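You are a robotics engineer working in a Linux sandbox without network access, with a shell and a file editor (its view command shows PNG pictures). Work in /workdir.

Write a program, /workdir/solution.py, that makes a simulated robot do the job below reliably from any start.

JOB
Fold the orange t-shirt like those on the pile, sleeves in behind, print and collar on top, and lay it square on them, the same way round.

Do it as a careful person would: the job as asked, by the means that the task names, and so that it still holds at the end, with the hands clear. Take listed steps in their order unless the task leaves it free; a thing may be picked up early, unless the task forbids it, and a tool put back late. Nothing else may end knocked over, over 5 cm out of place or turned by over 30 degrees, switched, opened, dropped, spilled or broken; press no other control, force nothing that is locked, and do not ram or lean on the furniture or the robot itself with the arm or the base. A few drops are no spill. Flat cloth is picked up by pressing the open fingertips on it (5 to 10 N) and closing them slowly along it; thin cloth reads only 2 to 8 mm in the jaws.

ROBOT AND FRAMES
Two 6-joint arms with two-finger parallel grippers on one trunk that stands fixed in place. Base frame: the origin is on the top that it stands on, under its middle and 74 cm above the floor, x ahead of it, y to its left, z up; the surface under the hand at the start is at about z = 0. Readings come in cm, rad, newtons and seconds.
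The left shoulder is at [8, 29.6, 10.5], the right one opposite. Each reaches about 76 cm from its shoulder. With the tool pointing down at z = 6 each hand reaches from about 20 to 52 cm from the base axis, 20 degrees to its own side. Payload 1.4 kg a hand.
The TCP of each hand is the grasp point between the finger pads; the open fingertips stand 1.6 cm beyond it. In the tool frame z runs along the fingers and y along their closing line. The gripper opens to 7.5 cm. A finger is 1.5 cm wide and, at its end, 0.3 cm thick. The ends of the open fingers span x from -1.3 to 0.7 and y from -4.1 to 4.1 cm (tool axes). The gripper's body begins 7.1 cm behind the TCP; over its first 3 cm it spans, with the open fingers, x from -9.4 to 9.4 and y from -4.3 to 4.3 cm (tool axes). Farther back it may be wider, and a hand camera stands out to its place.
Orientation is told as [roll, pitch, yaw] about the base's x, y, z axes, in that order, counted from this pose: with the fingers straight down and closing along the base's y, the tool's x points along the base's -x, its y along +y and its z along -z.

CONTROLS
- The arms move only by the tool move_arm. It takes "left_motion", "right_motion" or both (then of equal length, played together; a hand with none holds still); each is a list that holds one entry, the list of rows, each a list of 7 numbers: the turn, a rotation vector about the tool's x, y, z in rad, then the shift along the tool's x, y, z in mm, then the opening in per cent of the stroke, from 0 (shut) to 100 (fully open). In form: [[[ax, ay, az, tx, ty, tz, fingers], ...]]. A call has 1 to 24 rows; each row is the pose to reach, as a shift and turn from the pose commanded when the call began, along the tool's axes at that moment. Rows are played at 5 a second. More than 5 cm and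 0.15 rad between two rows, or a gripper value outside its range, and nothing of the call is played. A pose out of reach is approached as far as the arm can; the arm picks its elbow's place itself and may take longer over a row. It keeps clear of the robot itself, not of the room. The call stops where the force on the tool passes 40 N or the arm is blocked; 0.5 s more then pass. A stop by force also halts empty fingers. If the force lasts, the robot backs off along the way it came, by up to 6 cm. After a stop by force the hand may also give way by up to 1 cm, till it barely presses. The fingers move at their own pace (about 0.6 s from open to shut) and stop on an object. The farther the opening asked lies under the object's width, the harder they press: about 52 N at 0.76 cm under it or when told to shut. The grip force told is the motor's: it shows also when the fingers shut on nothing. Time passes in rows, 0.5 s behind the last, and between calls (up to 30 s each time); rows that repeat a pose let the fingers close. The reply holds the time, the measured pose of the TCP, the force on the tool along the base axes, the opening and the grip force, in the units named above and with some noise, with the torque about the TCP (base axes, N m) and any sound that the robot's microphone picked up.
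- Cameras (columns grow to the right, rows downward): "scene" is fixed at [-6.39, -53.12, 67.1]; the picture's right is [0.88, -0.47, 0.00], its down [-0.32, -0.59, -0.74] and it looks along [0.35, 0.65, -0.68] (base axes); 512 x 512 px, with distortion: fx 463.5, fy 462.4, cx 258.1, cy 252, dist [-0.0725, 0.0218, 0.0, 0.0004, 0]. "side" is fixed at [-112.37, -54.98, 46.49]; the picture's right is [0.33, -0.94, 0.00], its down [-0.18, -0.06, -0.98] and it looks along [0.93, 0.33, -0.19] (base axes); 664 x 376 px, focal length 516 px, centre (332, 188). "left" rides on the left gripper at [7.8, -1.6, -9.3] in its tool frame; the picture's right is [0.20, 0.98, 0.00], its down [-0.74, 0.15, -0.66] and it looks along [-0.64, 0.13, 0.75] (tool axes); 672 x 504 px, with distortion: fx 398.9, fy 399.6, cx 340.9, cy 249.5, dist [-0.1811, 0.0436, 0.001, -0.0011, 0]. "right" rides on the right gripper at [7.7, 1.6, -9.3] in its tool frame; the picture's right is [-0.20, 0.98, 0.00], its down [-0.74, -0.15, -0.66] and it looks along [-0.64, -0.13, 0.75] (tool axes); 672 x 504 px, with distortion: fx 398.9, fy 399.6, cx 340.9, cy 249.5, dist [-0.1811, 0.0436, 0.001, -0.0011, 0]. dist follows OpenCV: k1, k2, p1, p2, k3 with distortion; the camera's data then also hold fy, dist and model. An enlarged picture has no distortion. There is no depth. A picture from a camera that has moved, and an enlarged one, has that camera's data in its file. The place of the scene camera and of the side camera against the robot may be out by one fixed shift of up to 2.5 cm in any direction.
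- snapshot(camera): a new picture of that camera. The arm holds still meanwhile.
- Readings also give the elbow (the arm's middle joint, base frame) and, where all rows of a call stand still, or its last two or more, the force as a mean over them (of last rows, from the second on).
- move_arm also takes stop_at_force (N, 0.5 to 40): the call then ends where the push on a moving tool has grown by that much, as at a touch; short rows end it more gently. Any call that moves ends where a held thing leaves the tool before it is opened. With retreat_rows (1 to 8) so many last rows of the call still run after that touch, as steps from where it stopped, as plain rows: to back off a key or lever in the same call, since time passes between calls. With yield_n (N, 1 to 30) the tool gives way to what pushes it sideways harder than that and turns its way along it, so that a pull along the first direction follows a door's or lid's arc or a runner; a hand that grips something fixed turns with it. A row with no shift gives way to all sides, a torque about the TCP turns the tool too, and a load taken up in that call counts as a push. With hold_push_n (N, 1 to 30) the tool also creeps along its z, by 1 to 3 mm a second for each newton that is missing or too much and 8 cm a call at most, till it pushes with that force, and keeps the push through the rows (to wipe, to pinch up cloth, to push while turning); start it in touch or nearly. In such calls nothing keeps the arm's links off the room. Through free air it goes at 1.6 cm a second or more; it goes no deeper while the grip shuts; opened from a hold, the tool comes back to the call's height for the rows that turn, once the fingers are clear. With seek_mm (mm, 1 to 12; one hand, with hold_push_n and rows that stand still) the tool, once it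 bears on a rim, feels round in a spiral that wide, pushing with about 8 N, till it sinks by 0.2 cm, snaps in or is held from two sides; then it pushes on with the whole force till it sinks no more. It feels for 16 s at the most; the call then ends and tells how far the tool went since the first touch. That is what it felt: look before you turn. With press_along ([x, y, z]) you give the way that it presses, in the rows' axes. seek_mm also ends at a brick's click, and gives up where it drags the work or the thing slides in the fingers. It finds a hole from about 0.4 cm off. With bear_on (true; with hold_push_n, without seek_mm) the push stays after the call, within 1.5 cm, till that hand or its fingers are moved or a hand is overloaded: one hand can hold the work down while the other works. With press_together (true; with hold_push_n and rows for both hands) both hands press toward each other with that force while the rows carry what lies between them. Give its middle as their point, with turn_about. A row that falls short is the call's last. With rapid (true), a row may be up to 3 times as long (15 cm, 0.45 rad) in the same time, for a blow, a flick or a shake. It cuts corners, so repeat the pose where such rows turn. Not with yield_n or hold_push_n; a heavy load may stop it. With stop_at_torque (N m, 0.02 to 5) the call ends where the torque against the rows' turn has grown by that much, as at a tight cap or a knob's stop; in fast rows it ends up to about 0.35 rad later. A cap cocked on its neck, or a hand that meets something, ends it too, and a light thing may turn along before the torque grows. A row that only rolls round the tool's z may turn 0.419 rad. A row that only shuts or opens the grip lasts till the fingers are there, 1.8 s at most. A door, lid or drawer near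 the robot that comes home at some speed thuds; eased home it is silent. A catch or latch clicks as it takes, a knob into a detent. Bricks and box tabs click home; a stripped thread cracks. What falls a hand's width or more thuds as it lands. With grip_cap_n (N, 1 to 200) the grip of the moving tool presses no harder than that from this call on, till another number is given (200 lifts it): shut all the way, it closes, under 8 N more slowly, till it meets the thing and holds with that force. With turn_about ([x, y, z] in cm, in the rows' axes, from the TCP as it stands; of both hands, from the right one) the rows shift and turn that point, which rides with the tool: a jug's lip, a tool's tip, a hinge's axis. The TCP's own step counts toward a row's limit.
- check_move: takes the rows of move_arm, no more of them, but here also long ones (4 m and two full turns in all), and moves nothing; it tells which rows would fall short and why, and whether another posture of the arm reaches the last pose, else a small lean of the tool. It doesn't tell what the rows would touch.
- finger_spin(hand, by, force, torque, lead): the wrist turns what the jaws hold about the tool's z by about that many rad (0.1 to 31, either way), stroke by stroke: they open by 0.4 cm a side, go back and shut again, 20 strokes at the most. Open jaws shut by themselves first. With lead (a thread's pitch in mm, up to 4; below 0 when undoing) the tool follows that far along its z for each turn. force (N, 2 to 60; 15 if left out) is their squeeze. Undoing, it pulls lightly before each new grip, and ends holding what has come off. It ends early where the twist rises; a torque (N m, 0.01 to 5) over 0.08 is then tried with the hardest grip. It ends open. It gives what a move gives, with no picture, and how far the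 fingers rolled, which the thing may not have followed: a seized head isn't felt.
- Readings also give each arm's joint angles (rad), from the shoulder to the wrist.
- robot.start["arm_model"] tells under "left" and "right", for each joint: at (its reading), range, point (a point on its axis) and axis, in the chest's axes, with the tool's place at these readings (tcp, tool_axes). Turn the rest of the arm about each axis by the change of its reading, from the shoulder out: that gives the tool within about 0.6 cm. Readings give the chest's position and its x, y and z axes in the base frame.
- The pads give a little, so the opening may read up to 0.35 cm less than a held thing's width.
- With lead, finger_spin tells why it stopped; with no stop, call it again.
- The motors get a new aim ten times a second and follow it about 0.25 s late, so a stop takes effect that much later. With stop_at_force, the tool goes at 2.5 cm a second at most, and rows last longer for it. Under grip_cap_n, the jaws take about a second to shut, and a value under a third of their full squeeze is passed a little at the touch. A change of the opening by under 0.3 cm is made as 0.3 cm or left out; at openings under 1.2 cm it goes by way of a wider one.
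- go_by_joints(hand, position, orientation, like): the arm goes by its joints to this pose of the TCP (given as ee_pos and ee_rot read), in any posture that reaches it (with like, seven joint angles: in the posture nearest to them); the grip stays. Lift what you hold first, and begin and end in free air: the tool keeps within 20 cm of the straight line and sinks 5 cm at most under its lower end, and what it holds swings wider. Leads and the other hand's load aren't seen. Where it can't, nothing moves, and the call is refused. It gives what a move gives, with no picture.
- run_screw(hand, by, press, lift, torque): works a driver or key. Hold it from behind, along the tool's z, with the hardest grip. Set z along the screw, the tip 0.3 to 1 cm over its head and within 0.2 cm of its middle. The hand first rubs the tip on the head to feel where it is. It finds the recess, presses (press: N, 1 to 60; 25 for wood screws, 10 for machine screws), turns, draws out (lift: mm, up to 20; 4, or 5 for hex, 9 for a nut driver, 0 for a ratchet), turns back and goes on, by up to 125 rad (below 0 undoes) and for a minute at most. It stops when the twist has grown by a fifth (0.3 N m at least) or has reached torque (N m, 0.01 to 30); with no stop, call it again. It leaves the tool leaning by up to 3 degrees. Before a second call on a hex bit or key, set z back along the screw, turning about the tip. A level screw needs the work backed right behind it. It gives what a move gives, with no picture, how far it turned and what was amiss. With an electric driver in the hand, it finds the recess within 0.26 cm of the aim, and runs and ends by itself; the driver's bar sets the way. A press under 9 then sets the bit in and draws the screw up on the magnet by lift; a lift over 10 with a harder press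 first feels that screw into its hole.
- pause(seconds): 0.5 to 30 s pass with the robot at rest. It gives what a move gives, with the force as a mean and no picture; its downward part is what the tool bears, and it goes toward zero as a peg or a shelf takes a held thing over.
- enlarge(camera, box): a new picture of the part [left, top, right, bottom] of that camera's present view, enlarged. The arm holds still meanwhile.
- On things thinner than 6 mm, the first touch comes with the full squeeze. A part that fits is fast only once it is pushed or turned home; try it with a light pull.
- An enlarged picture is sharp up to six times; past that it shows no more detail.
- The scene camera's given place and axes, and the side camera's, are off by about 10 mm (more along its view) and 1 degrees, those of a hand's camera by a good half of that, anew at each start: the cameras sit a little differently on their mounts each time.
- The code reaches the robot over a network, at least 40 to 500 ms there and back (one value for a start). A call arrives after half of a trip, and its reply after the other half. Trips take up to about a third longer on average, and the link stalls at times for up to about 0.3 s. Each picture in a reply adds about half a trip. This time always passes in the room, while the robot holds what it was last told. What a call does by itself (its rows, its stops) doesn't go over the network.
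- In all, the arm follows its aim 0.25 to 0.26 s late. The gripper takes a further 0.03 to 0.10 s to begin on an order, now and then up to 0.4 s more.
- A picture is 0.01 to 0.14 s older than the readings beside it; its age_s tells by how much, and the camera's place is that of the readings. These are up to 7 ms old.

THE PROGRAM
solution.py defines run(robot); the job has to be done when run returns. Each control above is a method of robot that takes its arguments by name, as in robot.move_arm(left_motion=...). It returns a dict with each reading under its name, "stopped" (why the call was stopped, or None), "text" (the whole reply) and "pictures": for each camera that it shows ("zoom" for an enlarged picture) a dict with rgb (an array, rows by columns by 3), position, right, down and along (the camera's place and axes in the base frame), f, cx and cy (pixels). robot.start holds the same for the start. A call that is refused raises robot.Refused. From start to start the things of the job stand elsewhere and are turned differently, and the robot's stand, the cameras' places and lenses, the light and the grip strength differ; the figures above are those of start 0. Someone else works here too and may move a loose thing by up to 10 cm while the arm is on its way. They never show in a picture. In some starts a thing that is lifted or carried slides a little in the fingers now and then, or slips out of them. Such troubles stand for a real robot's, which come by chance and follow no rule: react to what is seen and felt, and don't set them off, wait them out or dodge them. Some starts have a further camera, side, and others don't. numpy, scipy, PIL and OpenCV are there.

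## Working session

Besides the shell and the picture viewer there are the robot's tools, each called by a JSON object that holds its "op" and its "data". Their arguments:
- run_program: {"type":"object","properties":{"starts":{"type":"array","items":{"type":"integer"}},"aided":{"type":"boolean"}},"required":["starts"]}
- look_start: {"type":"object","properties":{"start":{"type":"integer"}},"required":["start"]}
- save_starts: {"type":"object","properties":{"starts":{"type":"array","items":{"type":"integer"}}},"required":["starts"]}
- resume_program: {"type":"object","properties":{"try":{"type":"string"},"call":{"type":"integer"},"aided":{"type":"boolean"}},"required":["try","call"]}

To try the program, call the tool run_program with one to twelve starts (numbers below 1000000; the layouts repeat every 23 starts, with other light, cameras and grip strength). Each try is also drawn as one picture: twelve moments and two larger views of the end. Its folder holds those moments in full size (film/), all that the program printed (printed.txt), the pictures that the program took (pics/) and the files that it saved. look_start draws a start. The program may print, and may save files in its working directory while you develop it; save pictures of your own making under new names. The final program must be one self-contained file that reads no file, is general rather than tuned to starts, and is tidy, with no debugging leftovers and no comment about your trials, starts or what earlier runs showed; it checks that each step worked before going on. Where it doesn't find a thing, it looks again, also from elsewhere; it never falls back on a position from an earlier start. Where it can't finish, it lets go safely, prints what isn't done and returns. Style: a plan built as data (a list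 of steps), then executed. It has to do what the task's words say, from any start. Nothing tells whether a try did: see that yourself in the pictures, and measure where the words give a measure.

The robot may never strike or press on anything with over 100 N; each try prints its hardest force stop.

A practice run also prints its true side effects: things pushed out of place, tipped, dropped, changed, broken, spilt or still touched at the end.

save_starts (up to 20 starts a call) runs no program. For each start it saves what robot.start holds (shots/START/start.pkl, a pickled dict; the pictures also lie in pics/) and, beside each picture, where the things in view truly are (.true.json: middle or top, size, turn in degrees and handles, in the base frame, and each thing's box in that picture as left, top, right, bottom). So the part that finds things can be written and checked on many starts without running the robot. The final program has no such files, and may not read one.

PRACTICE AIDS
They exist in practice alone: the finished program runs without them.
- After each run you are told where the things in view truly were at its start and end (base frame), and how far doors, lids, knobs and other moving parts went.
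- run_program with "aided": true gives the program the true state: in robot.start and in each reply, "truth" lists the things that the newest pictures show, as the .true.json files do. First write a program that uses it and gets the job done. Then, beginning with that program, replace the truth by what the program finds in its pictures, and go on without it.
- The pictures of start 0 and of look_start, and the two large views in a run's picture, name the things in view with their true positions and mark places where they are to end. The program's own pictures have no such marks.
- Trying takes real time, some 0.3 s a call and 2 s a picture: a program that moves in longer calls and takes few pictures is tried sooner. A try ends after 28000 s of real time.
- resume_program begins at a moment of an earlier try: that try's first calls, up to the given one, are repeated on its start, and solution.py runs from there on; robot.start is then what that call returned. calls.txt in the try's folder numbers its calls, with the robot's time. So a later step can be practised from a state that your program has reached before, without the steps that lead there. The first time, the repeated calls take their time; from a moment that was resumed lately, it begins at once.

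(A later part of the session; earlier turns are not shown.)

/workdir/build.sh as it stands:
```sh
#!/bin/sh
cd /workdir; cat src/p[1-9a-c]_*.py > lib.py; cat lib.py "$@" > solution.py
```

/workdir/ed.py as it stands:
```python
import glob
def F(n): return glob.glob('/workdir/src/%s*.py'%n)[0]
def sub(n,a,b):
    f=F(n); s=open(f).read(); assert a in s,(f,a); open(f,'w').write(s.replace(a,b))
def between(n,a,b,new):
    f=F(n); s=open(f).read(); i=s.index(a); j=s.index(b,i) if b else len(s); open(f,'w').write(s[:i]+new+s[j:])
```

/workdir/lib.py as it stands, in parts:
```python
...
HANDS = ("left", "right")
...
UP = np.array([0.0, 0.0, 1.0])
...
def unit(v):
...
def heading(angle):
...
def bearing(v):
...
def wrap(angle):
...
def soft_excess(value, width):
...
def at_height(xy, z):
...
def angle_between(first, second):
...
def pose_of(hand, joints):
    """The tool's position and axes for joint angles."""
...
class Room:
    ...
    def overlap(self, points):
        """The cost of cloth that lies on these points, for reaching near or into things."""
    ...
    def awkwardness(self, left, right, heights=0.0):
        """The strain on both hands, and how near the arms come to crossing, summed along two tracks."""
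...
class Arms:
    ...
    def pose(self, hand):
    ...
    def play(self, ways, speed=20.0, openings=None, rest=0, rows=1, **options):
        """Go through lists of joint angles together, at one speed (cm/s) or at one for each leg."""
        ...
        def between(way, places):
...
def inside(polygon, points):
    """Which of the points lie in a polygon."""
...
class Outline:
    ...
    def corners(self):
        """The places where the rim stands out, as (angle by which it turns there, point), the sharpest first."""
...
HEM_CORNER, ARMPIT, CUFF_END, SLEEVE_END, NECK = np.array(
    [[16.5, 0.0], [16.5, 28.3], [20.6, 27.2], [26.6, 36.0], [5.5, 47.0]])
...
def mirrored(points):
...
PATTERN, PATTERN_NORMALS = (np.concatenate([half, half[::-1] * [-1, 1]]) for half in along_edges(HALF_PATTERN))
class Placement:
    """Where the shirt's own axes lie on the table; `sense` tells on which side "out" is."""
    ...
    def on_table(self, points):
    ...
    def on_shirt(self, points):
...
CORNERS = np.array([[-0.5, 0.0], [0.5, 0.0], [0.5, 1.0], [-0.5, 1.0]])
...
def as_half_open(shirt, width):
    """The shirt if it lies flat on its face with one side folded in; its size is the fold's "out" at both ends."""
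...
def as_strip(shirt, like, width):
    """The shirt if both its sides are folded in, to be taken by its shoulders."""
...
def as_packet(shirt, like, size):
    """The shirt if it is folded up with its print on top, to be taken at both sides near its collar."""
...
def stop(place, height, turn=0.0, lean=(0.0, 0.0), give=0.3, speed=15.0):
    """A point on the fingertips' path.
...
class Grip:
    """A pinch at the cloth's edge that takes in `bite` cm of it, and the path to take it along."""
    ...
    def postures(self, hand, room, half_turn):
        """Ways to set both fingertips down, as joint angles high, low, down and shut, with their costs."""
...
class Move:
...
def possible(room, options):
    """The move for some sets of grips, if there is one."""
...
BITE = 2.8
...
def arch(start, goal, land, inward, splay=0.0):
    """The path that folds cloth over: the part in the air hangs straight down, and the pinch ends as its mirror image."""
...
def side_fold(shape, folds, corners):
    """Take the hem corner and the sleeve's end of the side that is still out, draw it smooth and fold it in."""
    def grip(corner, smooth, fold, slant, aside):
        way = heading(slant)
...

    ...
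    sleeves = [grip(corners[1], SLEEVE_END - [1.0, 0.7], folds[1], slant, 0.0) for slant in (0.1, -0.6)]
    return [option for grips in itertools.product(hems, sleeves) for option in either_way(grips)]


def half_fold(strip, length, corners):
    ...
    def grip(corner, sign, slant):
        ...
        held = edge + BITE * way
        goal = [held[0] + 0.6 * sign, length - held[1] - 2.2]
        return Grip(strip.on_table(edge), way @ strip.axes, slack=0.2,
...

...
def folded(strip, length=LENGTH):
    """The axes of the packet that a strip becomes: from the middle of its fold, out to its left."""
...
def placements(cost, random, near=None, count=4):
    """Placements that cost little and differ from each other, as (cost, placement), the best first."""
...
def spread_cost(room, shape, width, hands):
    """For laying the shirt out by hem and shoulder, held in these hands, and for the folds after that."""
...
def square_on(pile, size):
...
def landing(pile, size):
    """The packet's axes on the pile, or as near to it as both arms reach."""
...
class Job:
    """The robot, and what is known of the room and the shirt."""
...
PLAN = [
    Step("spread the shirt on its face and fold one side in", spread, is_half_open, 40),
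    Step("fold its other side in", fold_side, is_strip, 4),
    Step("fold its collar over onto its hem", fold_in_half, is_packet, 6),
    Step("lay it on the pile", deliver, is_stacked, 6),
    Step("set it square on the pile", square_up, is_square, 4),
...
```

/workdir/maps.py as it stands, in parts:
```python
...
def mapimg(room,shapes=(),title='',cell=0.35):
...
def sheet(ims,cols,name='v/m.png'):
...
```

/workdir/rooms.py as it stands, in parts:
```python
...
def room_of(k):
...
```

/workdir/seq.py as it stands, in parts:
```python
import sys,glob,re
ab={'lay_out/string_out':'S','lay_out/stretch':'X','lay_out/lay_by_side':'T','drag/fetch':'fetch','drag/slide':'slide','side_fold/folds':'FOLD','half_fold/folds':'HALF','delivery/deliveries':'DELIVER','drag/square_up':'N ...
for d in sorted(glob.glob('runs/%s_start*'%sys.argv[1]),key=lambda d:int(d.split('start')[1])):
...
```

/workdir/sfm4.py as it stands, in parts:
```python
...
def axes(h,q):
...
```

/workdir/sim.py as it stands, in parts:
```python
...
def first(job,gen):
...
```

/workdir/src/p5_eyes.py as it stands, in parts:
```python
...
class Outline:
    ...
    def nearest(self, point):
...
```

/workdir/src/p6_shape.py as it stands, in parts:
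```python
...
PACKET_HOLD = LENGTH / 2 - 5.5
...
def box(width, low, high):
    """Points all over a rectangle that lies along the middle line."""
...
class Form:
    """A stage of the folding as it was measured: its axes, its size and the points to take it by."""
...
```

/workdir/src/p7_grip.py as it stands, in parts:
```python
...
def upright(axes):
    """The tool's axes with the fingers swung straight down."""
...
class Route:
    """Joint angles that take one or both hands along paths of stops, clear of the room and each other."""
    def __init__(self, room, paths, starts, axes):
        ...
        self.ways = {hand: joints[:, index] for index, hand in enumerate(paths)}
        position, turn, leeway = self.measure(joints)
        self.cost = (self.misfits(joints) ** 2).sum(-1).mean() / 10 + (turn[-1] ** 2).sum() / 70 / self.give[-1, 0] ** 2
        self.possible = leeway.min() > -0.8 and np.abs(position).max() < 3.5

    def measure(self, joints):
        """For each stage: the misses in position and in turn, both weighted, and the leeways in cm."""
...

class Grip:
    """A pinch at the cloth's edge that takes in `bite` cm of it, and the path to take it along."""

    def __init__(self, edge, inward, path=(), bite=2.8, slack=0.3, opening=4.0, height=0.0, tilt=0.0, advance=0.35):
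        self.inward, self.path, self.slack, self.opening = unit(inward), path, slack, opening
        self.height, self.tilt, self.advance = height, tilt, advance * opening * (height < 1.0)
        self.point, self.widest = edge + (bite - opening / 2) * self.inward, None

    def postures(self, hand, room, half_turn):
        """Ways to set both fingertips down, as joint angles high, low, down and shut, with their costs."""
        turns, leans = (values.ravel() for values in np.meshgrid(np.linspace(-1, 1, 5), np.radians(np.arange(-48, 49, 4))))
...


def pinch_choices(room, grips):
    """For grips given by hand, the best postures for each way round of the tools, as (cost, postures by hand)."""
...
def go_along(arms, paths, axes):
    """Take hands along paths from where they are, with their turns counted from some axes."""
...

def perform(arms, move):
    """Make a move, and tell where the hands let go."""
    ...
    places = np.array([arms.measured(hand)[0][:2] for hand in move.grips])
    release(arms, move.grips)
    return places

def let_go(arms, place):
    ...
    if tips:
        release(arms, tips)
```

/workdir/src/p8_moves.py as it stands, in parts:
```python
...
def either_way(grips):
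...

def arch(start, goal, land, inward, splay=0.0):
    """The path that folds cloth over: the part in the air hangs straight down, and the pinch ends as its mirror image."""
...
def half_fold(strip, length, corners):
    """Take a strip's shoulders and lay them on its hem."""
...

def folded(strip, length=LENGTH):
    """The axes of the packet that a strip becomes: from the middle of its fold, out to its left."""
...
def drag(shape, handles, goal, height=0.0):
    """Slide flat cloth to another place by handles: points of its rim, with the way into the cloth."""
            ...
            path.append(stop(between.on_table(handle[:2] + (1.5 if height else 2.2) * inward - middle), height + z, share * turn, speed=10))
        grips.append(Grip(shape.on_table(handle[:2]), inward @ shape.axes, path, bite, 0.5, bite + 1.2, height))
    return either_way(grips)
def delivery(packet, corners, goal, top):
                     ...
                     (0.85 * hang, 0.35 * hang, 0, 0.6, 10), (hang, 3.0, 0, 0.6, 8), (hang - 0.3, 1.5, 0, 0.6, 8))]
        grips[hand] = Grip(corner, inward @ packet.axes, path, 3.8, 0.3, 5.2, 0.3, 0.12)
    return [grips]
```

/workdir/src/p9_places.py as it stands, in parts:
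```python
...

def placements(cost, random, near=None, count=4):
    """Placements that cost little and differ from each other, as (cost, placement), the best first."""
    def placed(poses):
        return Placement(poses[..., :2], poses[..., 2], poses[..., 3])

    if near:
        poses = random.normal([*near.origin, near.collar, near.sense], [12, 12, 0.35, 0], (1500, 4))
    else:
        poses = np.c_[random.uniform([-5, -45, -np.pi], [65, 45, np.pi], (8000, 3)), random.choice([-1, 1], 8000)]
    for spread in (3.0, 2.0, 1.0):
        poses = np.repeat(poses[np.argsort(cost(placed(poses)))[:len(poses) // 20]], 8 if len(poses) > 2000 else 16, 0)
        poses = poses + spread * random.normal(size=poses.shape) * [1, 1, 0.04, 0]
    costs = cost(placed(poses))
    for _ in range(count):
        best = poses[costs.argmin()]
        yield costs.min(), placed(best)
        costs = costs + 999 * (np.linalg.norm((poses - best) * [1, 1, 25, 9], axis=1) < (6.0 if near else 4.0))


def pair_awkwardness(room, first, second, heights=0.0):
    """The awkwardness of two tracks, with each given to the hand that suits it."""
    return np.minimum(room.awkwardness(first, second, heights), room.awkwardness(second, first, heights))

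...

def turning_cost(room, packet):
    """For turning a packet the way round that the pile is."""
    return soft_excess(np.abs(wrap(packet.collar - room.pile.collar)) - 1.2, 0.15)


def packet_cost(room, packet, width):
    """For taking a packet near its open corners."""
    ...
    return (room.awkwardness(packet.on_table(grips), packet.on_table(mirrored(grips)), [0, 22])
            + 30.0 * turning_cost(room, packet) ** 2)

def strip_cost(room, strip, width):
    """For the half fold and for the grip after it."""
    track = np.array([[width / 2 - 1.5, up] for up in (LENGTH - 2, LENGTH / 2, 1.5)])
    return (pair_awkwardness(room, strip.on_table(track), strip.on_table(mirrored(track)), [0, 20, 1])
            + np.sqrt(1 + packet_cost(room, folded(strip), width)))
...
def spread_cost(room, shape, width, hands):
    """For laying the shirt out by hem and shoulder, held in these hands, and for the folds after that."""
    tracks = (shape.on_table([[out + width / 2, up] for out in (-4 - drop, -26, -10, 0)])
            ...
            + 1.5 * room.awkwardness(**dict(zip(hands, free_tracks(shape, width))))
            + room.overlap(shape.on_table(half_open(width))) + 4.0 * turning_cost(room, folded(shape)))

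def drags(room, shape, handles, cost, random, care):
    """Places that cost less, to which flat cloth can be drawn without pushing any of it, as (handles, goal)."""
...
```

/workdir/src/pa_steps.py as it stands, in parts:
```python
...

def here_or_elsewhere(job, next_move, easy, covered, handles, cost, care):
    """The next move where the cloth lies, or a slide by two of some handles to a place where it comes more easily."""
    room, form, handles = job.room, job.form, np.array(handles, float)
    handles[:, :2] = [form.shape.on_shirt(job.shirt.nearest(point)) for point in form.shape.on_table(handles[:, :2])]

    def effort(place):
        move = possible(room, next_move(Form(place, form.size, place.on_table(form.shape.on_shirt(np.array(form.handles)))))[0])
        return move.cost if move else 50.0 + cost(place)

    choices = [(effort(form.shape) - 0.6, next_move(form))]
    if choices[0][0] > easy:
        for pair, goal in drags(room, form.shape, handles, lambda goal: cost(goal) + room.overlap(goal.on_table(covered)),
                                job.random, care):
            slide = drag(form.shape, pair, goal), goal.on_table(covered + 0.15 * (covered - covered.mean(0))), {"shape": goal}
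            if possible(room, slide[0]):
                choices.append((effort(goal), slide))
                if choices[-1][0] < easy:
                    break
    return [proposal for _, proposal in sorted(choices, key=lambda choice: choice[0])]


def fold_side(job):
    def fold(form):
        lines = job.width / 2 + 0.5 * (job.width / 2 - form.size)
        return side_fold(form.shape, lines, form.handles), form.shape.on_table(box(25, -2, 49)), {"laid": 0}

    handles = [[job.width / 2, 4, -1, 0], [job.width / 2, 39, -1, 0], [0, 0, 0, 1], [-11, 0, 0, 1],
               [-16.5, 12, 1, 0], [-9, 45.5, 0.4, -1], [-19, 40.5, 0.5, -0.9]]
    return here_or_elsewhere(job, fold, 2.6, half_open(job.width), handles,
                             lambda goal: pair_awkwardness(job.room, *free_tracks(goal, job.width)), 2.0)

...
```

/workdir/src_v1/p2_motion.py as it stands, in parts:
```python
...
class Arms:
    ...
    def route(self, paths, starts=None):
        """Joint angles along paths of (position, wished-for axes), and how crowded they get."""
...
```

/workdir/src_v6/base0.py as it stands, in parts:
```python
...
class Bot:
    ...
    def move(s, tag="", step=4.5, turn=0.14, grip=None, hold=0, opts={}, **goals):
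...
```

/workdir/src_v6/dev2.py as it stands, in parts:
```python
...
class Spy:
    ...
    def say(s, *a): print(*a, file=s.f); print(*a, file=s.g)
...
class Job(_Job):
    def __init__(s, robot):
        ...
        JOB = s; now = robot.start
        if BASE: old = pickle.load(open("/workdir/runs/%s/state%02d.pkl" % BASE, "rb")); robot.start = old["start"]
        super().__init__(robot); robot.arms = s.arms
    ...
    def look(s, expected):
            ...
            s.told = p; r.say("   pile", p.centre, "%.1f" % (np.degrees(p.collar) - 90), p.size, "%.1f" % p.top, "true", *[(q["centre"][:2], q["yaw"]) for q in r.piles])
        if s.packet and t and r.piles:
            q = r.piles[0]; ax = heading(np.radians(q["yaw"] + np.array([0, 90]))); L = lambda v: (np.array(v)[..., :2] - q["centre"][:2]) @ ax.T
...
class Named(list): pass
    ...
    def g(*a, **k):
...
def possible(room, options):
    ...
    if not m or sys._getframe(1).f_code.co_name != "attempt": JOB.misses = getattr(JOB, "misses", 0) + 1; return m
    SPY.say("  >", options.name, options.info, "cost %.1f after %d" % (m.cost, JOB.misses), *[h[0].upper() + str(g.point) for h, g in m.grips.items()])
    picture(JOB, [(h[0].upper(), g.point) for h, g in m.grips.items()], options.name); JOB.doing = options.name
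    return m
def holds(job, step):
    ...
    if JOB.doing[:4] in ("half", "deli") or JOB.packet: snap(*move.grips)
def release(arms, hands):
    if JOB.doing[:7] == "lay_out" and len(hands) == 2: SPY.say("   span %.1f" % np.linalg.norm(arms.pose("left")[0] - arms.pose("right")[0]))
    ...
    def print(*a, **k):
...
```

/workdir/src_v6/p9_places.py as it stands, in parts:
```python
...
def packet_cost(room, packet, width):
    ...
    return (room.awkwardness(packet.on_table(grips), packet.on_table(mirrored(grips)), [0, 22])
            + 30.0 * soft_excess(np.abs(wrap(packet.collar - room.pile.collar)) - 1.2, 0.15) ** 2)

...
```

```bash
cd /workdir && export OMP_NUM_THREADS=1 && cat > /tmp/e4.py <<'EOF'
import sys; sys.path.insert(0,'/workdir')
from ed import *
between('p8','    def grip(corner, smooth','    return [option for grips in itertools.product(hems','''    def grip(corner, smooth, shift, slant, aside):
        way = heading(slant)
        held = mirrored(smooth) + [0, aside] + BITE * way
        start, goal = shape.on_table(held), shape.on_table(mirrored(held) + shift)
        return Grip(corner + aside * shape.axes[1], way @ shape.axes,
                    [stop(start, 2.5, speed=10)] + arch(start, goal, 1.2, way @ shape.axes), slack=0.25)

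    hems = [grip(corners[0], HEM_CORNER - [0.3, -0.3], [-1.2 - 2 * folds[0], -0.4], slant, 3.0 * (0.8 - slant))
            for slant in (0.15, 0.7)]
    sleeves = [grip(corners[1], SLEEVE_END - [1.0, 0.7], [-2.2 - 2 * folds[1], 0.6], slant, 0.0) for slant in (0.1, -0.6)]
''')
sub('p8','length - held[1] - 2.2]','length - held[1] - 1.8]')
sub('dev2','''        if s.packet and t and r.piles:''','''        if not s.packet and s.height > 1 and t: r.say("   TRUE hem, sleeves", *s.shape.on_shirt(np.array(t["own_corners"])), "neck", s.shape.on_shirt(np.array(t["neck"])), "corners", *s.shape.on_shirt(np.array(t["corners"])), "top", t["top_z"])
        if s.packet and t and r.piles:''')
sub('dev2','''*[h[0].upper() + str(g.point) for h, g in m.grips.items()])
''','''*[h[0].upper() + str(g.point) for h, g in m.grips.items()])
    if options.name[:3] != "lay": SPY.say("   turn/miss/lean", *["%.0f/%.0f/%.0f" % tuple(np.degrees([g.path[-1][3], angle_between(pose_of(h, m.route.ways[h][-1])[1], m.route.wishes[-1, i]), np.arccos(-pose_of(h, m.postures[h][2])[1][2, 2])])) for i, (h, g) in enumerate(m.grips.items())])
''')
EOF
python3 /tmp/e4.py; ./build.sh src/dev2.py
sed -i "s|'side_fold/folds':'FOLD','half_fold/folds':'HALF','delivery/deliveries':'DELIVER'|'side_fold/fold':'FOLD','half_fold/fold':'HALF','delivery/carry':'DELIVER','drag/here_or_elsewhere':'slide'|" seq.py
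cat > dry4.py <<'EOF'
# planning-only chain from the work place on:  dry4.py seed layouts...
from maps import *
import lib,sys,time,st
np.set_printoptions(precision=1, suppress=True)
W=20.2; rng=np.random.default_rng(int(sys.argv[1])); ims=[]
def noisy(P,s=1.0):
    c=P.on_table([0,15]); a=P.collar+s*0.05*rng.normal(); return Placement(c+s*1.2*rng.normal(size=2)-15*heading(a),a,P.sense)
SH=[np.minimum(PATTERN,[W/2,99]),np.clip(PATTERN,[-W/2,-9],[W/2,99]),CORNERS*[W,22.8]]
Job.find_pile_again=lambda *a:None
for k in map(int,sys.argv[2:]):
    t=time.process_time(); job=Job.__new__(Job); job.room=room=room_of(k); job.random=rng; job.width=W; out='L%d'%k; shapes=[]
    places=sorted(((*p,h) for h in (HANDS,HANDS[::-1]) for p in placements(lambda s:spread_cost(room,s,W,h),rng)),key=lambda p:p[0])
    P=noisy(places[0][1]); n=0
    for _ in range(9):
        poly=P.on_table(SH[n]); job.shirt=s=st.from_mask(inside(poly,st.G.points),np.zeros(st.G.points.shape[:2],bool),st.G); s.emblem=lambda:P.on_table([0,7]); shapes.append((poly,[(200,0,0),(0,140,0),(0,0,255)][n]))
        job.form=[lambda:as_half_open(s,W),lambda:as_strip(s,P,W),lambda:as_packet(s,P,np.array([W,22.8]))][n]()
        if not job.form: out+=' noform'; break
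        for options,cov,known in PLAN[n+1].propose(job):
            m=possible(room,options)
            if m: break
        else: out+=' STUCK'; break
        slid=list(known)==['shape']; miss=max(angle_between(pose_of(h,m.route.ways[h][-1])[1],m.route.wishes[-1,i]) for i,h in enumerate(m.grips))
        if slid: G=known['shape']; out+=' slide(%.0f,%.0f)'%(np.linalg.norm(G.on_table([0,15])-P.on_table([0,15])),np.degrees(wrap(G.collar-P.collar))); P=noisy(G,.4); continue
        out+=' %s%.1f/%.0f'%('FHD'[n],m.cost,np.degrees(miss)); n+=1
        if n==2: P=noisy(folded(P),.4)
        if n==3: out+=' short %.1f'%np.linalg.norm(landing(room.pile,job.form.size).origin-square_on(room.pile,job.form.size).origin); break
    print(out,'cpu%.0f'%(time.process_time()-t),flush=True); cv2.imwrite('/tmp/map%02d.png'%k,mapimg(room,shapes,'L%d'%k,0.38))
EOF
(python3 dry4.py 0 0 3 5 6 7 8 9 11 14 16 17 18 > /tmp/a.txt 2>&1 & python3 dry4.py 0 20 22 2 4 10 13 15 19 1 12 21 > /tmp/b.txt 2>&1; wait); cat /tmp/a.txt /tmp/b.txt
```

```text
L0 F1.2/27 slide(13,-50) slide(15,-48) slide(2,-24) H4.3/65 D1.8/29 short 0.0 cpu54
L3 F2.0/44 slide(13,29) slide(0,2) slide(1,1) slide(2,-12) slide(2,10) H5.6/63 slide(13,-72) D1.5/21 short 0.0 cpu30
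L5 F1.2/30 slide(12,-38) slide(1,-4) slide(23,-57) H6.0/69 D2.0/24 short 0.0 cpu39
L6 F1.3/41 slide(18,54) slide(1,0) slide(3,11) slide(2,-1) H4.8/63 slide(22,-81) D2.5/33 short 5.5 cpu38
L7 F0.8/26 slide(1,55) H6.0/63 slide(17,-80) D1.9/34 short 0.0 cpu19
L8 F0.9/26 slide(14,-27) slide(21,-54) slide(5,-41) H4.6/66 D1.8/31 short 1.4 cpu51
L9 F1.0/44 slide(13,31) H4.9/62 slide(17,-83) D1.9/30 short 10.1 cpu15
L11 F1.5/27 slide(1,12) slide(1,1) slide(1,0) slide(0,2) slide(13,-63) slide(9,-18) H5.7/60 D1.0/28 short 0.0 cpu44
L14 F1.3/28 slide(13,-40) slide(17,-33) H5.2/61 D1.4/29 short 0.0 cpu24
L16 F1.2/48 slide(14,31) H5.7/65 slide(17,-70) D2.0/30 short 3.9 cpu13
L17 F0.7/27 slide(7,62) slide(1,1) H4.3/53 slide(8,-69) D2.0/33 short 3.2 cpu19
L18 F1.3/39 slide(9,7) H6.7/59 slide(8,-45) D1.8/45 short 4.3 cpu13
L20 F0.9/26 slide(0,65) slide(8,31) H6.1/60 slide(18,76) D2.2/54 short 0.7 cpu27
L22 F1.7/44 slide(13,32) slide(4,-5) slide(0,3) slide(1,2) slide(2,-24) H6.6/66 slide(10,-52) D1.4/23 short 0.0 cpu28
L2 F0.4/16 slide(8,17) H4.3/70 D2.4/60 short 2.6 cpu29
L4 F0.5/16 slide(12,-30) H4.4/72 D2.3/49 short 0.0 cpu31
L10 F0.3/15 slide(9,-24) slide(13,-31) H4.3/63 D0.5/25 short 0.0 cpu46
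L13 F0.5/18 slide(18,-50) slide(5,-5) H4.2/60 D0.8/5 short 0.0 cpu37
L15 F0.5/19 slide(8,24) H4.5/71 slide(12,-2) D0.8/43 short 0.0 cpu28
L19 F0.6/17 slide(10,-24) H4.5/74 D1.1/18 short 0.0 cpu22
L1 F0.8/29 slide(19,58) slide(5,48) H3.6/59 slide(7,-22) slide(3,-14) D2.3/39 short 0.0 cpu49
L12 F0.9/27 slide(18,53) slide(4,46) H3.5/57 slide(7,2) slide(0,-4) slide(4,13) slide(5,-8) D8.4/56 short 0.0 cpu85
L21 F1.0/46 slide(5,82) slide(6,43) H3.4/54 slide(4,-33) slide(5,-18) slide(1,-3) slide(1,10) slide(0,-2) cpu111
```

```bash
cd /workdir && export OMP_NUM_THREADS=1 && cat > u7.py <<'EOF'
from maps import *
import sys
np.set_printoptions(precision=2, suppress=True, linewidth=200)
W=20.2; room=room_of(4)
for c,a in (((31,0),-90),((30,0),-120),((32,0),180),((32,0),0),((32,0),-45)):
    P=Placement(np.array(c)-23.5*heading(np.radians(a)),np.radians(a),1); print(c,a,'cost %.1f'%strip_cost(room,P,W)); R=[]
    for grips in half_fold(P,47.,P.on_table([[-W/2,45],[W/2,45]])):
        for cost,post in pinch_choices(room,grips): R.append((cost,post,grips))
    for cost,post,grips in sorted(R,key=lambda r:r[0])[:4]:
        r=Route(room,{h:g.path for h,g in grips.items()},{h:w[3]+(w[1]-w[2])/2 for h,w in post.items()},{h:upright(pose_of(h,w[3])[1]) for h,w in post.items()})
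        p,t,l=r.measure(np.stack(list(r.ways.values()),1))
        print('  c%.1f+%.1f'%(cost,r.cost),r.possible,*['%s t%.0f miss%s j%s'%(h[0],np.degrees(g.path[-1][3]),np.degrees(Rotation.from_matrix(r.wishes[-1,i].T@pose_of(h,r.ways[h][-1])[1]).as_rotvec()).round(),r.ways[h][-1][3:]) for i,(h,g) in enumerate(grips.items())],'lee %.1f'%l[-1].min())
EOF
python3 u7.py
```

```text
(31, 0) -90 cost 31.7
(30, 0) -120 cost 15.3
(32, 0) 180 cost 20.5
  c1.1+2.8 True r t-76 miss[ 43. -29.  -7.] j[ 0.45  0.44 -0.25] l t76 miss[-38. -39.  -8.] j[ 0.33 -0.46 -0.06] lee 0.5
  c1.3+3.5 True r t-76 miss[ 44. -29.  -7.] j[ 0.45  0.44 -0.25] l t76 miss[47. -0. 38.] j[ 0.61 -0.45 -1.96] lee 0.6
  c1.3+3.5 True r t-76 miss[-47.  -0. -38.] j[0.61 0.45 1.96] l t76 miss[-44. -29.   7.] j[ 0.45 -0.44  0.25] lee 0.6
  c1.6+3.3 True r t-19 miss[ 52.  -5. -14.] j[ 0.71  0.45 -1.14] l t76 miss[-43. -31.   3.] j[ 0.42 -0.44  0.17] lee 0.7
(32, 0) 0 cost 41.8
  c1.3+34.5 False l t-76 miss[ 94.   4. -67.] j[ 1.31 -0.86  0.9 ] r t76 miss[-52.  39.  30.] j[ 1.1  -0.02 -0.2 ] lee 0.2
(32, 0) -45 cost 53.8
```

```bash
cd /workdir && export OMP_NUM_THREADS=1 && cat > /tmp/e5.py <<'EOF'
import sys; sys.path.insert(0,'/workdir')
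from ed import *
sub('p7',''' + (turn[-1] ** 2).sum() / 70 / self.give[-1, 0] ** 2
''',''' + 0.45 * (twists ** 2).sum() / self.give[-1, 0]
''')
sub('p7','''        position, turn, leeway = self.measure(joints)
        self.cost =''','''        position, _, leeway = self.measure(joints)
        ends = np.array([pose_of(hand, way[-1])[1] for hand, way in self.ways.items()])
        twists = Rotation.from_matrix(np.swapaxes(self.wishes[-1], 1, 2) @ ends).as_rotvec()[:, 2]
        self.cost =''')
between('p7','def release(','def perform(','''def release(arms, ways):
    """Open the fingers a little and draw them out of the cloth: backward, along a level way for each hand, and then up."""
    with contextlib.suppress(Failure):
        arms.play({}, openings=dict.fromkeys(ways, 2.5))
    paths = {}
    for hand, way in ways.items():
        tip, axes = arms.pose(hand)
        out = tip + 4.0 * unit(at_height(3.0 * way, 0.0) - axes[:, 2])
        paths[hand] = [stop(place, place[2], give=give, speed=12) for place, give in ((out, 0.5), (out + 5 * UP, 2.0))]
    with contextlib.suppress(Failure):
        go_along(arms, paths, {hand: arms.pose(hand)[1] for hand in ways})


''')
sub('p7','    release(arms, move.grips)','    release(arms, {hand: grip.away for hand, grip in move.grips.items()})')
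sub('p7','        release(arms, tips)','        release(arms, dict.fromkeys(tips, np.zeros(2)))')
between('p7','class Grip:','    def postures','''class Grip:
    """A pinch at the cloth's edge that takes in `bite` cm of it, the path to take it along, and the way to leave it."""

    def __init__(self, edge, inward, path=(), away=(0.0, 0.0), bite=2.8, slack=0.3, opening=4.0, height=0.0, tilt=0.0, advance=0.35):
        self.inward, self.path, self.away = unit(inward), path, np.array(away)
        self.slack, self.opening, self.height, self.tilt = slack, opening, height, tilt
        self.advance = advance * opening * (height < 1.0)
        self.point, self.widest = edge + (bite - opening / 2) * self.inward, None

''')
between('p8','def arch(','def folded(','''def folding(edge, inward, start, goal, land, splay=0.0):
    """The grip that folds cloth over: the part in the air hangs straight down, and the pinch ends as its mirror image."""
    back, top = unit(start - goal), (np.linalg.norm(start - goal) + land) / 2
    turn, behind = -2 * wrap(bearing(inward) - bearing(-back)), inward - 2 * (inward @ back) * back
    return Grip(edge, inward, [stop(start, 2.5, speed=10),
                               stop(start - 0.85 * top * back, 0.85 * top, 0.35 * turn, splay, 0.9, 16),
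                               stop(start - 1.15 * top * back, 0.85 * top, 0.65 * turn, splay + 0.2 * behind, 0.5, 12),
                               stop(goal, land, turn, splay + 0.45 * behind, 0.3, 12)], -behind)


def side_fold(shape, folds, corners):
    """Take the hem corner and the sleeve's end of the side that is still out, draw it smooth and fold it in."""
    def grip(corner, smooth, shift, slant, aside):
        held = mirrored(smooth) + [0, aside] + BITE * heading(slant)
        return folding(corner + aside * shape.axes[1], heading(slant) @ shape.axes,
                       shape.on_table(held), shape.on_table(mirrored(held) + shift), 1.3)

    hems = [grip(corners[0], HEM_CORNER - [0.3, -0.3], [-1.2 - 2 * folds[0], -0.4], slant, 3.0 * (0.8 - slant))
            for slant in (0.15, 0.7)]
    sleeves = [grip(corners[1], SLEEVE_END - [1.0, 0.7], [-2.2 - 2 * folds[1], 0.6], slant, 0.0) for slant in (0.1, -0.6)]
    return [option for grips in itertools.product(hems, sleeves) for option in either_way(grips)]


def half_fold(strip, length, corners):
    """Take a strip's shoulders and lay them on its hem."""
    def grip(corner, sign, slant):
        way = -np.array([sign * np.sin(slant), np.cos(slant)])
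        edge = strip.on_shirt(corner) + 3.0 * (0.8 - slant) * np.array([-0.92 * sign, 0.4])
        held = edge + BITE * way
        return folding(strip.on_table(edge), way @ strip.axes, strip.on_table(held),
                       strip.on_table([held[0] + 0.6 * sign, length - held[1] - 1.5]), 2.0, -0.4 * sign * strip.axes[0])

    choices = [[grip(corner, sign, slant) for slant in (0.2, 0.75)] for corner, sign in zip(corners, (-1, 1))]
    return [option for grips in itertools.product(*choices) for option in either_way(grips)]


''')
sub('p8','''path, bite, 0.5, bite + 1.2, height))''','''path, -inward @ goal.axes, bite, 0.5, bite + 1.2, height))''')
sub('p8','''path, 3.8, 0.3, 5.2, 0.3, 0.12)''','''path, -inward @ goal.axes, 3.8, 0.3, 5.2, 0.3, 0.12)''')
sub('p9','[0, 20, 1])','[0, 20, 0.3])')
sub('dev2','angle_between(pose_of(h, m.route.ways[h][-1])[1], m.route.wishes[-1, i])','Rotation.from_matrix(m.route.wishes[-1, i].T @ pose_of(h, m.route.ways[h][-1])[1]).as_rotvec()[2]')
EOF
python3 /tmp/e5.py; ./build.sh src/dev2.py
cat > u8.py <<'EOF'
from maps import *
import sys,pickle,time
np.set_printoptions(precision=1, suppress=True, linewidth=200)
W=20.2; k=int(sys.argv[1]); room=room_of(k); rng=np.random.default_rng(0)
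c=rng.uniform([10,-25,-np.pi],[50,25,np.pi],(20000,3)); P=Placement(c[:,:2]-23.5*heading(c[:,2]),c[:,2],np.ones(len(c)))
tr=np.array([[W/2-1.5,u] for u in (45,23.5,1.5)]); a=pair_awkwardness(room,P.on_table(tr),P.on_table(mirrored(tr)),[0,20,.3]); ov=room.overlap(P.on_table(box(W,0,47)))
F=folded(P); g=np.array([[W/2,PACKET_HOLD]]); pk=room.awkwardness(F.on_table(g),F.on_table(mirrored(g)))
idx=np.flatnonzero((a<14)&(ov<4)); print(len(idx)); R=[]; t=time.time()
for i in idx:
    if time.time()-t>55: break
    p=Placement(P.origin[i],c[i,2],1); m=possible(room,half_fold(p,47.,p.on_table([[-W/2,45],[W/2,45]])))
    R.append((m.cost if m else 9,m.route.cost if m else 9,*c[i,:2],np.degrees(c[i,2]),a[i],pk[i]))
R=np.array(R); pickle.dump(R,open('/tmp/u8_%d.pkl'%k,'wb')); print(len(R),'fail',(R[:,0]==9).sum()); print(R[np.argsort(R[:,0])][:22]); print('lowest model'); print(R[np.argsort(R[:,5])][:10])
EOF
python3 u8.py 4 > /tmp/a.txt & python3 u8.py 0 > /tmp/b.txt; wait; paste /tmp/a.txt /tmp/b.txt
```

```text
124	107
109 fail 17	85 fail 9
[[   1.2    0.3   30.6   -3.  -143.6   11.3    5.3]	[[   1.3    0.4   36.3   -9.4 -167.8   10.2    4.8]
 [   1.2    0.3   30.6    0.8  140.    10.    11.1]	 [   1.3    0.3   37.6  -12.7 -163.7   10.6    9. ]
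 [   1.2    0.3   32.6    5.5  144.7   11.2    6. ]	 [   1.3    0.3   38.7  -12.7 -167.    13.4   17.1]
 [   1.2    0.4   33.1   -4.8 -140.2   11.5   10.6]	 [   1.3    0.4   36.2   -8.  -159.1   10.9    6.5]
 [   1.2    0.4   32.8    1.8  136.9   12.3   18.2]	 [   1.3    0.4   37.4  -11.5 -159.1    9.2    7.3]
 [   1.3    0.3   30.2    3.7  137.9   13.4    5.6]	 [   1.3    0.4   38.4   -9.5 -165.8   11.9   12.6]
 [   1.3    0.3   31.1    3.   137.    11.     9.5]	 [   1.3    0.4   35.6   -5.7 -160.8   13.     7.4]
 [   1.3    0.4   34.1    5.8  140.3   13.9   12.4]	 [   1.4    0.4   37.3   -9.9 -153.6   10.7    9.8]
 [   1.3    0.4   34.3    2.5  148.1   13.3   15.6]	 [   1.4    0.4   30.6    0.8  140.     9.9   11.1]
 [   1.3    0.4   33.9    7.   148.3   12.7    6.3]	 [   1.4    0.4   37.7  -13.6 -158.3   10.7    7.9]
 [   1.3    0.4   34.3    5.   144.9   12.    12.4]	 [   1.4    0.4   32.3   -5.3  168.1    5.6    6.8]
 [   1.3    0.3   32.3   -5.3  168.1    7.     6.8]	 [   1.4    0.3   30.3    2.4  142.2   11.     6.1]
 [   1.3    0.4   31.     1.2  135.1   11.1   14.3]	 [   1.4    0.4   37.7  -12.4 -155.4   10.5    8.3]
 [   1.3    0.2   30.7    5.6 -165.8    5.3    5.4]	 [   1.4    0.5   35.9   -7.8 -179.7    9.3    9.8]
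 [   1.3    0.2   31.1    0.6 -173.7   10.2    0.2]	 [   1.4    0.4   33.    -3.3  176.9   13.9    2. ]
 [   1.3    0.3   30.3    2.4  142.2   11.1    6.1]	 [   1.4    0.3   30.3   -1.2  169.8    7.4    0.6]
 [   1.3    0.4   34.7    2.7  157.7   11.9    9.7]	 [   1.4    0.3   32.5   -1.7  167.1    3.2    3.8]
 [   1.3    0.2   30.3   -1.2  169.8    7.2    0.4]	 [   1.4    0.5   33.1   -8.   166.5   11.5   16.7]
 [   1.3    0.2   29.8   -5.1  167.     6.     2.7]	 [   1.5    0.4   29.8   -5.1  167.     5.8    2.7]
 [   1.3    0.3   32.3    6.  -164.6    8.3   11.3]	 [   1.5    0.4   35.2   -9.2 -172.    10.5    3.6]
 [   1.3    0.3   32.1    5.5 -174.    12.1    2.9]	 [   1.5    0.6   35.1  -10.3 -154.9   12.     3.3]
 [   1.3    0.3   33.8    2.   154.5   10.4    9.8]]	 [   1.5    0.4   35.1   -4.   176.3   12.1    6.8]]
lowest model	lowest model
[[   1.5    0.4   32.5   -1.7  167.1    4.2    3.5]	[[   1.4    0.3   32.5   -1.7  167.1    3.2    3.8]
 [   2.6    0.5   31.2    1.9 -161.3    4.9    4.4]	 [   1.5    0.3   30.3   -5.6  162.5    4.7    6.7]
 [   1.5    0.2   30.3   -5.6  162.5    5.     6.7]	 [   1.9    0.3   32.2   -2.4  160.4    4.8    7.7]
 [   3.     0.7   31.6    1.9  167.7    5.1    0.5]	 [   1.4    0.4   32.3   -5.3  168.1    5.6    6.8]
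 [   1.5    0.3   32.     3.3 -163.2    5.2    6.7]	 [   1.5    0.4   29.8   -5.1  167.     5.8    2.7]
 [   3.4    0.7   31.5   -0.8 -163.3    5.2    1.8]	 [   1.7    0.6   34.1   -5.9 -176.7    6.8    2.1]
 [   1.3    0.2   30.7    5.6 -165.8    5.3    5.4]	 [   9.     9.    31.5    1.1  157.3    6.8    3.7]
 [   1.6    0.4   33.6   -0.7 -167.2    5.4    3.5]	 [   9.     9.    31.5   -1.5  155.1    7.     8.3]
 [   3.1    0.7   31.9   -2.7 -168.1    5.5    0.5]	 [   1.9    0.8   33.8    2.   154.5    7.1   10.1]
 [   1.3    0.2   29.8   -5.1  167.     6.     2.7]]	 [   3.4    1.1   31.6    1.9  167.7    7.3    2.3]]
```

```bash
cd /workdir && export OMP_NUM_THREADS=1 && cat > /tmp/e6.py <<'EOF'
import sys; sys.path.insert(0,'/workdir')
from ed import *
between('p9','def placements(','def pair_awkwardness','''def placements(cost, random, near=None, count=4):
    """Placements that cost little and differ from each other, as (cost, placement), the best first."""
    def placed(poses):
        return Placement(poses[..., :2], poses[..., 2], poses[..., 3])

    if near:
        poses = random.normal([*near.on_table([0, 15]), near.collar, near.sense], [12, 12, 0.8, 0], (4000, 4))
        poses[:, :2] -= 15 * heading(poses[:, 2])
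    else:
        poses = np.c_[random.uniform([-5, -45, -np.pi], [65, 45, np.pi], (8000, 3)), random.choice([-1, 1], 8000)]
    costs, share = cost(placed(poses)), len(poses) // 40
    for spread in (3.0, 2.0, 1.0):
        more = np.repeat(poses[np.argsort(costs)[:share]], 8, 0)
        more += spread * random.normal(size=more.shape) * [1, 1, 0.04, 0]
        poses, costs, share = np.r_[poses, more], np.r_[costs, cost(placed(more))], 2 * share // 3
    for _ in range(count):
        best = poses[costs.argmin()]
        yield costs.min(), placed(best)
        costs = costs + 999 * (np.linalg.norm((poses - best) * [1, 1, 25, 9], axis=1) < 4.0)


''')
between('pa','def here_or_elsewhere','def fold_side','''def here_or_elsewhere(job, next_move, easy, covered, handles, cost, care):
    """The next move where the cloth lies, or first a slide by two of some handles to where it comes more easily."""
    room, form, handles = job.room, job.form, np.array(handles, float)
    handles[:, :2] = [form.shape.on_shirt(job.shirt.nearest(point)) for point in form.shape.on_table(handles[:, :2])]

    def effort(place):
        move = possible(room, next_move(Form(place, form.size, place.on_table(form.shape.on_shirt(np.array(form.handles)))))[0])
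        return move.cost if move else np.inf

    def way(place, other):
        return np.linalg.norm(place.on_table(handles[:, :2]) - other.on_table(handles[:, :2]), axis=-1).mean(-1)

    def overlap(place):
        return room.overlap(place.on_table(covered))

    least, target = effort(form.shape) - 0.6, None
    for _, place in placements(lambda place: cost(place) + overlap(place) + 0.25 * way(place, form.shape), job.random, form.shape, 24):
        if least < easy:
            break
        value = effort(place) + 0.1 * overlap(place)
        if value < least:
            least, target = value, place
    if target:
        for pair, goal in drags(room, form.shape, handles, lambda goal: 3.0 * way(goal, target) + overlap(goal), job.random, care):
            if way(goal, target) < 0.85 * way(form.shape, target):
                yield drag(form.shape, pair, goal), goal.on_table(covered + 0.15 * (covered - covered.mean(0))), {"shape": goal}
    yield next_move(form)


''')
sub('p9','''def turning_cost(room, packet):
    """For turning a packet the way round that the pile is."""
    return soft_excess(np.abs(wrap(packet.collar - room.pile.collar)) - 1.2, 0.15)


''','')
sub('p9','30.0 * turning_cost(room, packet) ** 2','30.0 * soft_excess(np.abs(wrap(packet.collar - room.pile.collar)) - 1.2, 0.15) ** 2')
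sub('p9','4.0 * turning_cost(room, folded(shape))','3.0 * np.abs(wrap(shape.collar - np.pi))')
sub('p9','''"""For laying the shirt out by hem and shoulder, held in these hands, and for the folds after that."""''','''"""For laying the shirt out by hem and shoulder, held in these hands, folding its other side and turning its collar to the robot."""''')
EOF
python3 /tmp/e6.py; ./build.sh src/dev2.py
sed -i 's/miss=max(angle_between(pose_of(h,m.route.ways\[h\]\[-1\])\[1\],m.route.wishes\[-1,i\])/miss=max(abs(Rotation.from_matrix(m.route.wishes[-1,i].T@pose_of(h,m.route.ways[h][-1])[1]).as_rotvec()[2])/' dry4.py
(python3 dry4.py 0 0 3 5 6 9 11 14 > /tmp/a.txt 2>&1 & python3 dry4.py 0 22 2 10 13 1 21 > /tmp/b.txt 2>&1; wait); cat /tmp/a.txt /tmp/b.txt; python3 - <<'EOF'
import cv2,sys
sys.path.insert(0,'/workdir')
from maps import sheet
sheet([cv2.imread('/tmp/map%02d.png'%k) for k in (0,3,5,6,9,11,14,22,2,10,13,1,21)],5,'/workdir/v/m.png')
EOF
```

```text
Traceback (most recent call last):
  File "/workdir/dry4.py", line 18, in <module>
    for options,cov,known in PLAN[n+1].propose(job):
                             ~~~~~~~~~~~~~~~~~^^^^^
  File "/workdir/lib.py", line 1852, in here_or_elsewhere
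    least, target = effort(form.shape) - 0.6, None
                    ~~~~~~^^^^^^^^^^^^
  File "/workdir/lib.py", line 1843, in effort
    move = possible(room, next_move(Form(place, form.size, place.on_table(form.shape.on_shirt(np.array(form.handles)))))[0])
                          ~~~~~~~~~^^^^^^^^^^^^^^^^^^^^^^^^^^^^^^^^^^^^^^^^^^^^^^^^^^^^^^^^^^^^^^^^^^^^^^^^^^^^^^^^^^^^^
  File "/workdir/lib.py", line 1869, in fold
    return side_fold(form.shape, lines, form.handles), form.shape.on_table(box(25, -2, 49)), {"laid": 0}
           ~~~~~~~~~^^^^^^^^^^^^^^^^^^^^^^^^^^^^^^^^^
  File "/workdir/lib.py", line 1516, in side_fold
    hems = [grip(corners[0], HEM_CORNER - [0.3, -0.3], [-1.2 - 2 * folds[0], -0.4], slant, 3.0 * (0.8 - slant))
            ~~~~^^^^^^^^^^^^^^^^^^^^^^^^^^^^^^^^^^^^^^^^^^^^^^^^^^^^^^^^^^^^^^^^^^^^^^^^^^^^^^^^^^^^^^^^^^^^^^^
  File "/workdir/lib.py", line 1513, in grip
    return folding(corner + aside * shape.axes[1], heading(slant) @ shape.axes,
  File "/workdir/lib.py", line 1504, in folding
    stop(start - 0.85 * top * back, 0.85 * top, 0.35 * turn, splay, 0.9, 16),
    ~~~~^^^^^^^^^^^^^^^^^^^^^^^^^^^^^^^^^^^^^^^^^^^^^^^^^^^^^^^^^^^^^^^^^^^^
  File "/workdir/lib.py", line 1215, in stop
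    return np.array([*place[:2], height, turn, *lean, give, speed])
                    ^^^^^^^^^^^^^^^^^^^^^^^^^^^^^^^^^^^^^^^^^^^^^^
TypeError: Value after * must be an iterable, not float
Traceback (most recent call last):
  File "/workdir/dry4.py", line 18, in <module>
    for options,cov,known in PLAN[n+1].propose(job):
                             ~~~~~~~~~~~~~~~~~^^^^^
  File "/workdir/lib.py", line 1852, in here_or_elsewhere
    least, target = effort(form.shape) - 0.6, None
                    ~~~~~~^^^^^^^^^^^^
  File "/workdir/lib.py", line 1843, in effort
    move = possible(room, next_move(Form(place, form.size, place.on_table(form.shape.on_shirt(np.array(form.handles)))))[0])
                          ~~~~~~~~~^^^^^^^^^^^^^^^^^^^^^^^^^^^^^^^^^^^^^^^^^^^^^^^^^^^^^^^^^^^^^^^^^^^^^^^^^^^^^^^^^^^^^
  File "/workdir/lib.py", line 1869, in fold
    return side_fold(form.shape, lines, form.handles), form.shape.on_table(box(25, -2, 49)), {"laid": 0}
           ~~~~~~~~~^^^^^^^^^^^^^^^^^^^^^^^^^^^^^^^^^
  File "/workdir/lib.py", line 1516, in side_fold
    hems = [grip(corners[0], HEM_CORNER - [0.3, -0.3], [-1.2 - 2 * folds[0], -0.4], slant, 3.0 * (0.8 - slant))
            ~~~~^^^^^^^^^^^^^^^^^^^^^^^^^^^^^^^^^^^^^^^^^^^^^^^^^^^^^^^^^^^^^^^^^^^^^^^^^^^^^^^^^^^^^^^^^^^^^^^
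  File "/workdir/lib.py", line 1513, in grip
    return folding(corner + aside * shape.axes[1], heading(slant) @ shape.axes,
  File "/workdir/lib.py", line 1504, in folding
    stop(start - 0.85 * top * back, 0.85 * top, 0.35 * turn, splay, 0.9, 16),
    ~~~~^^^^^^^^^^^^^^^^^^^^^^^^^^^^^^^^^^^^^^^^^^^^^^^^^^^^^^^^^^^^^^^^^^^^
  File "/workdir/lib.py", line 1215, in stop
    return np.array([*place[:2], height, turn, *lean, give, speed])
                    ^^^^^^^^^^^^^^^^^^^^^^^^^^^^^^^^^^^^^^^^^^^^^^
TypeError: Value after * must be an iterable, not float
```

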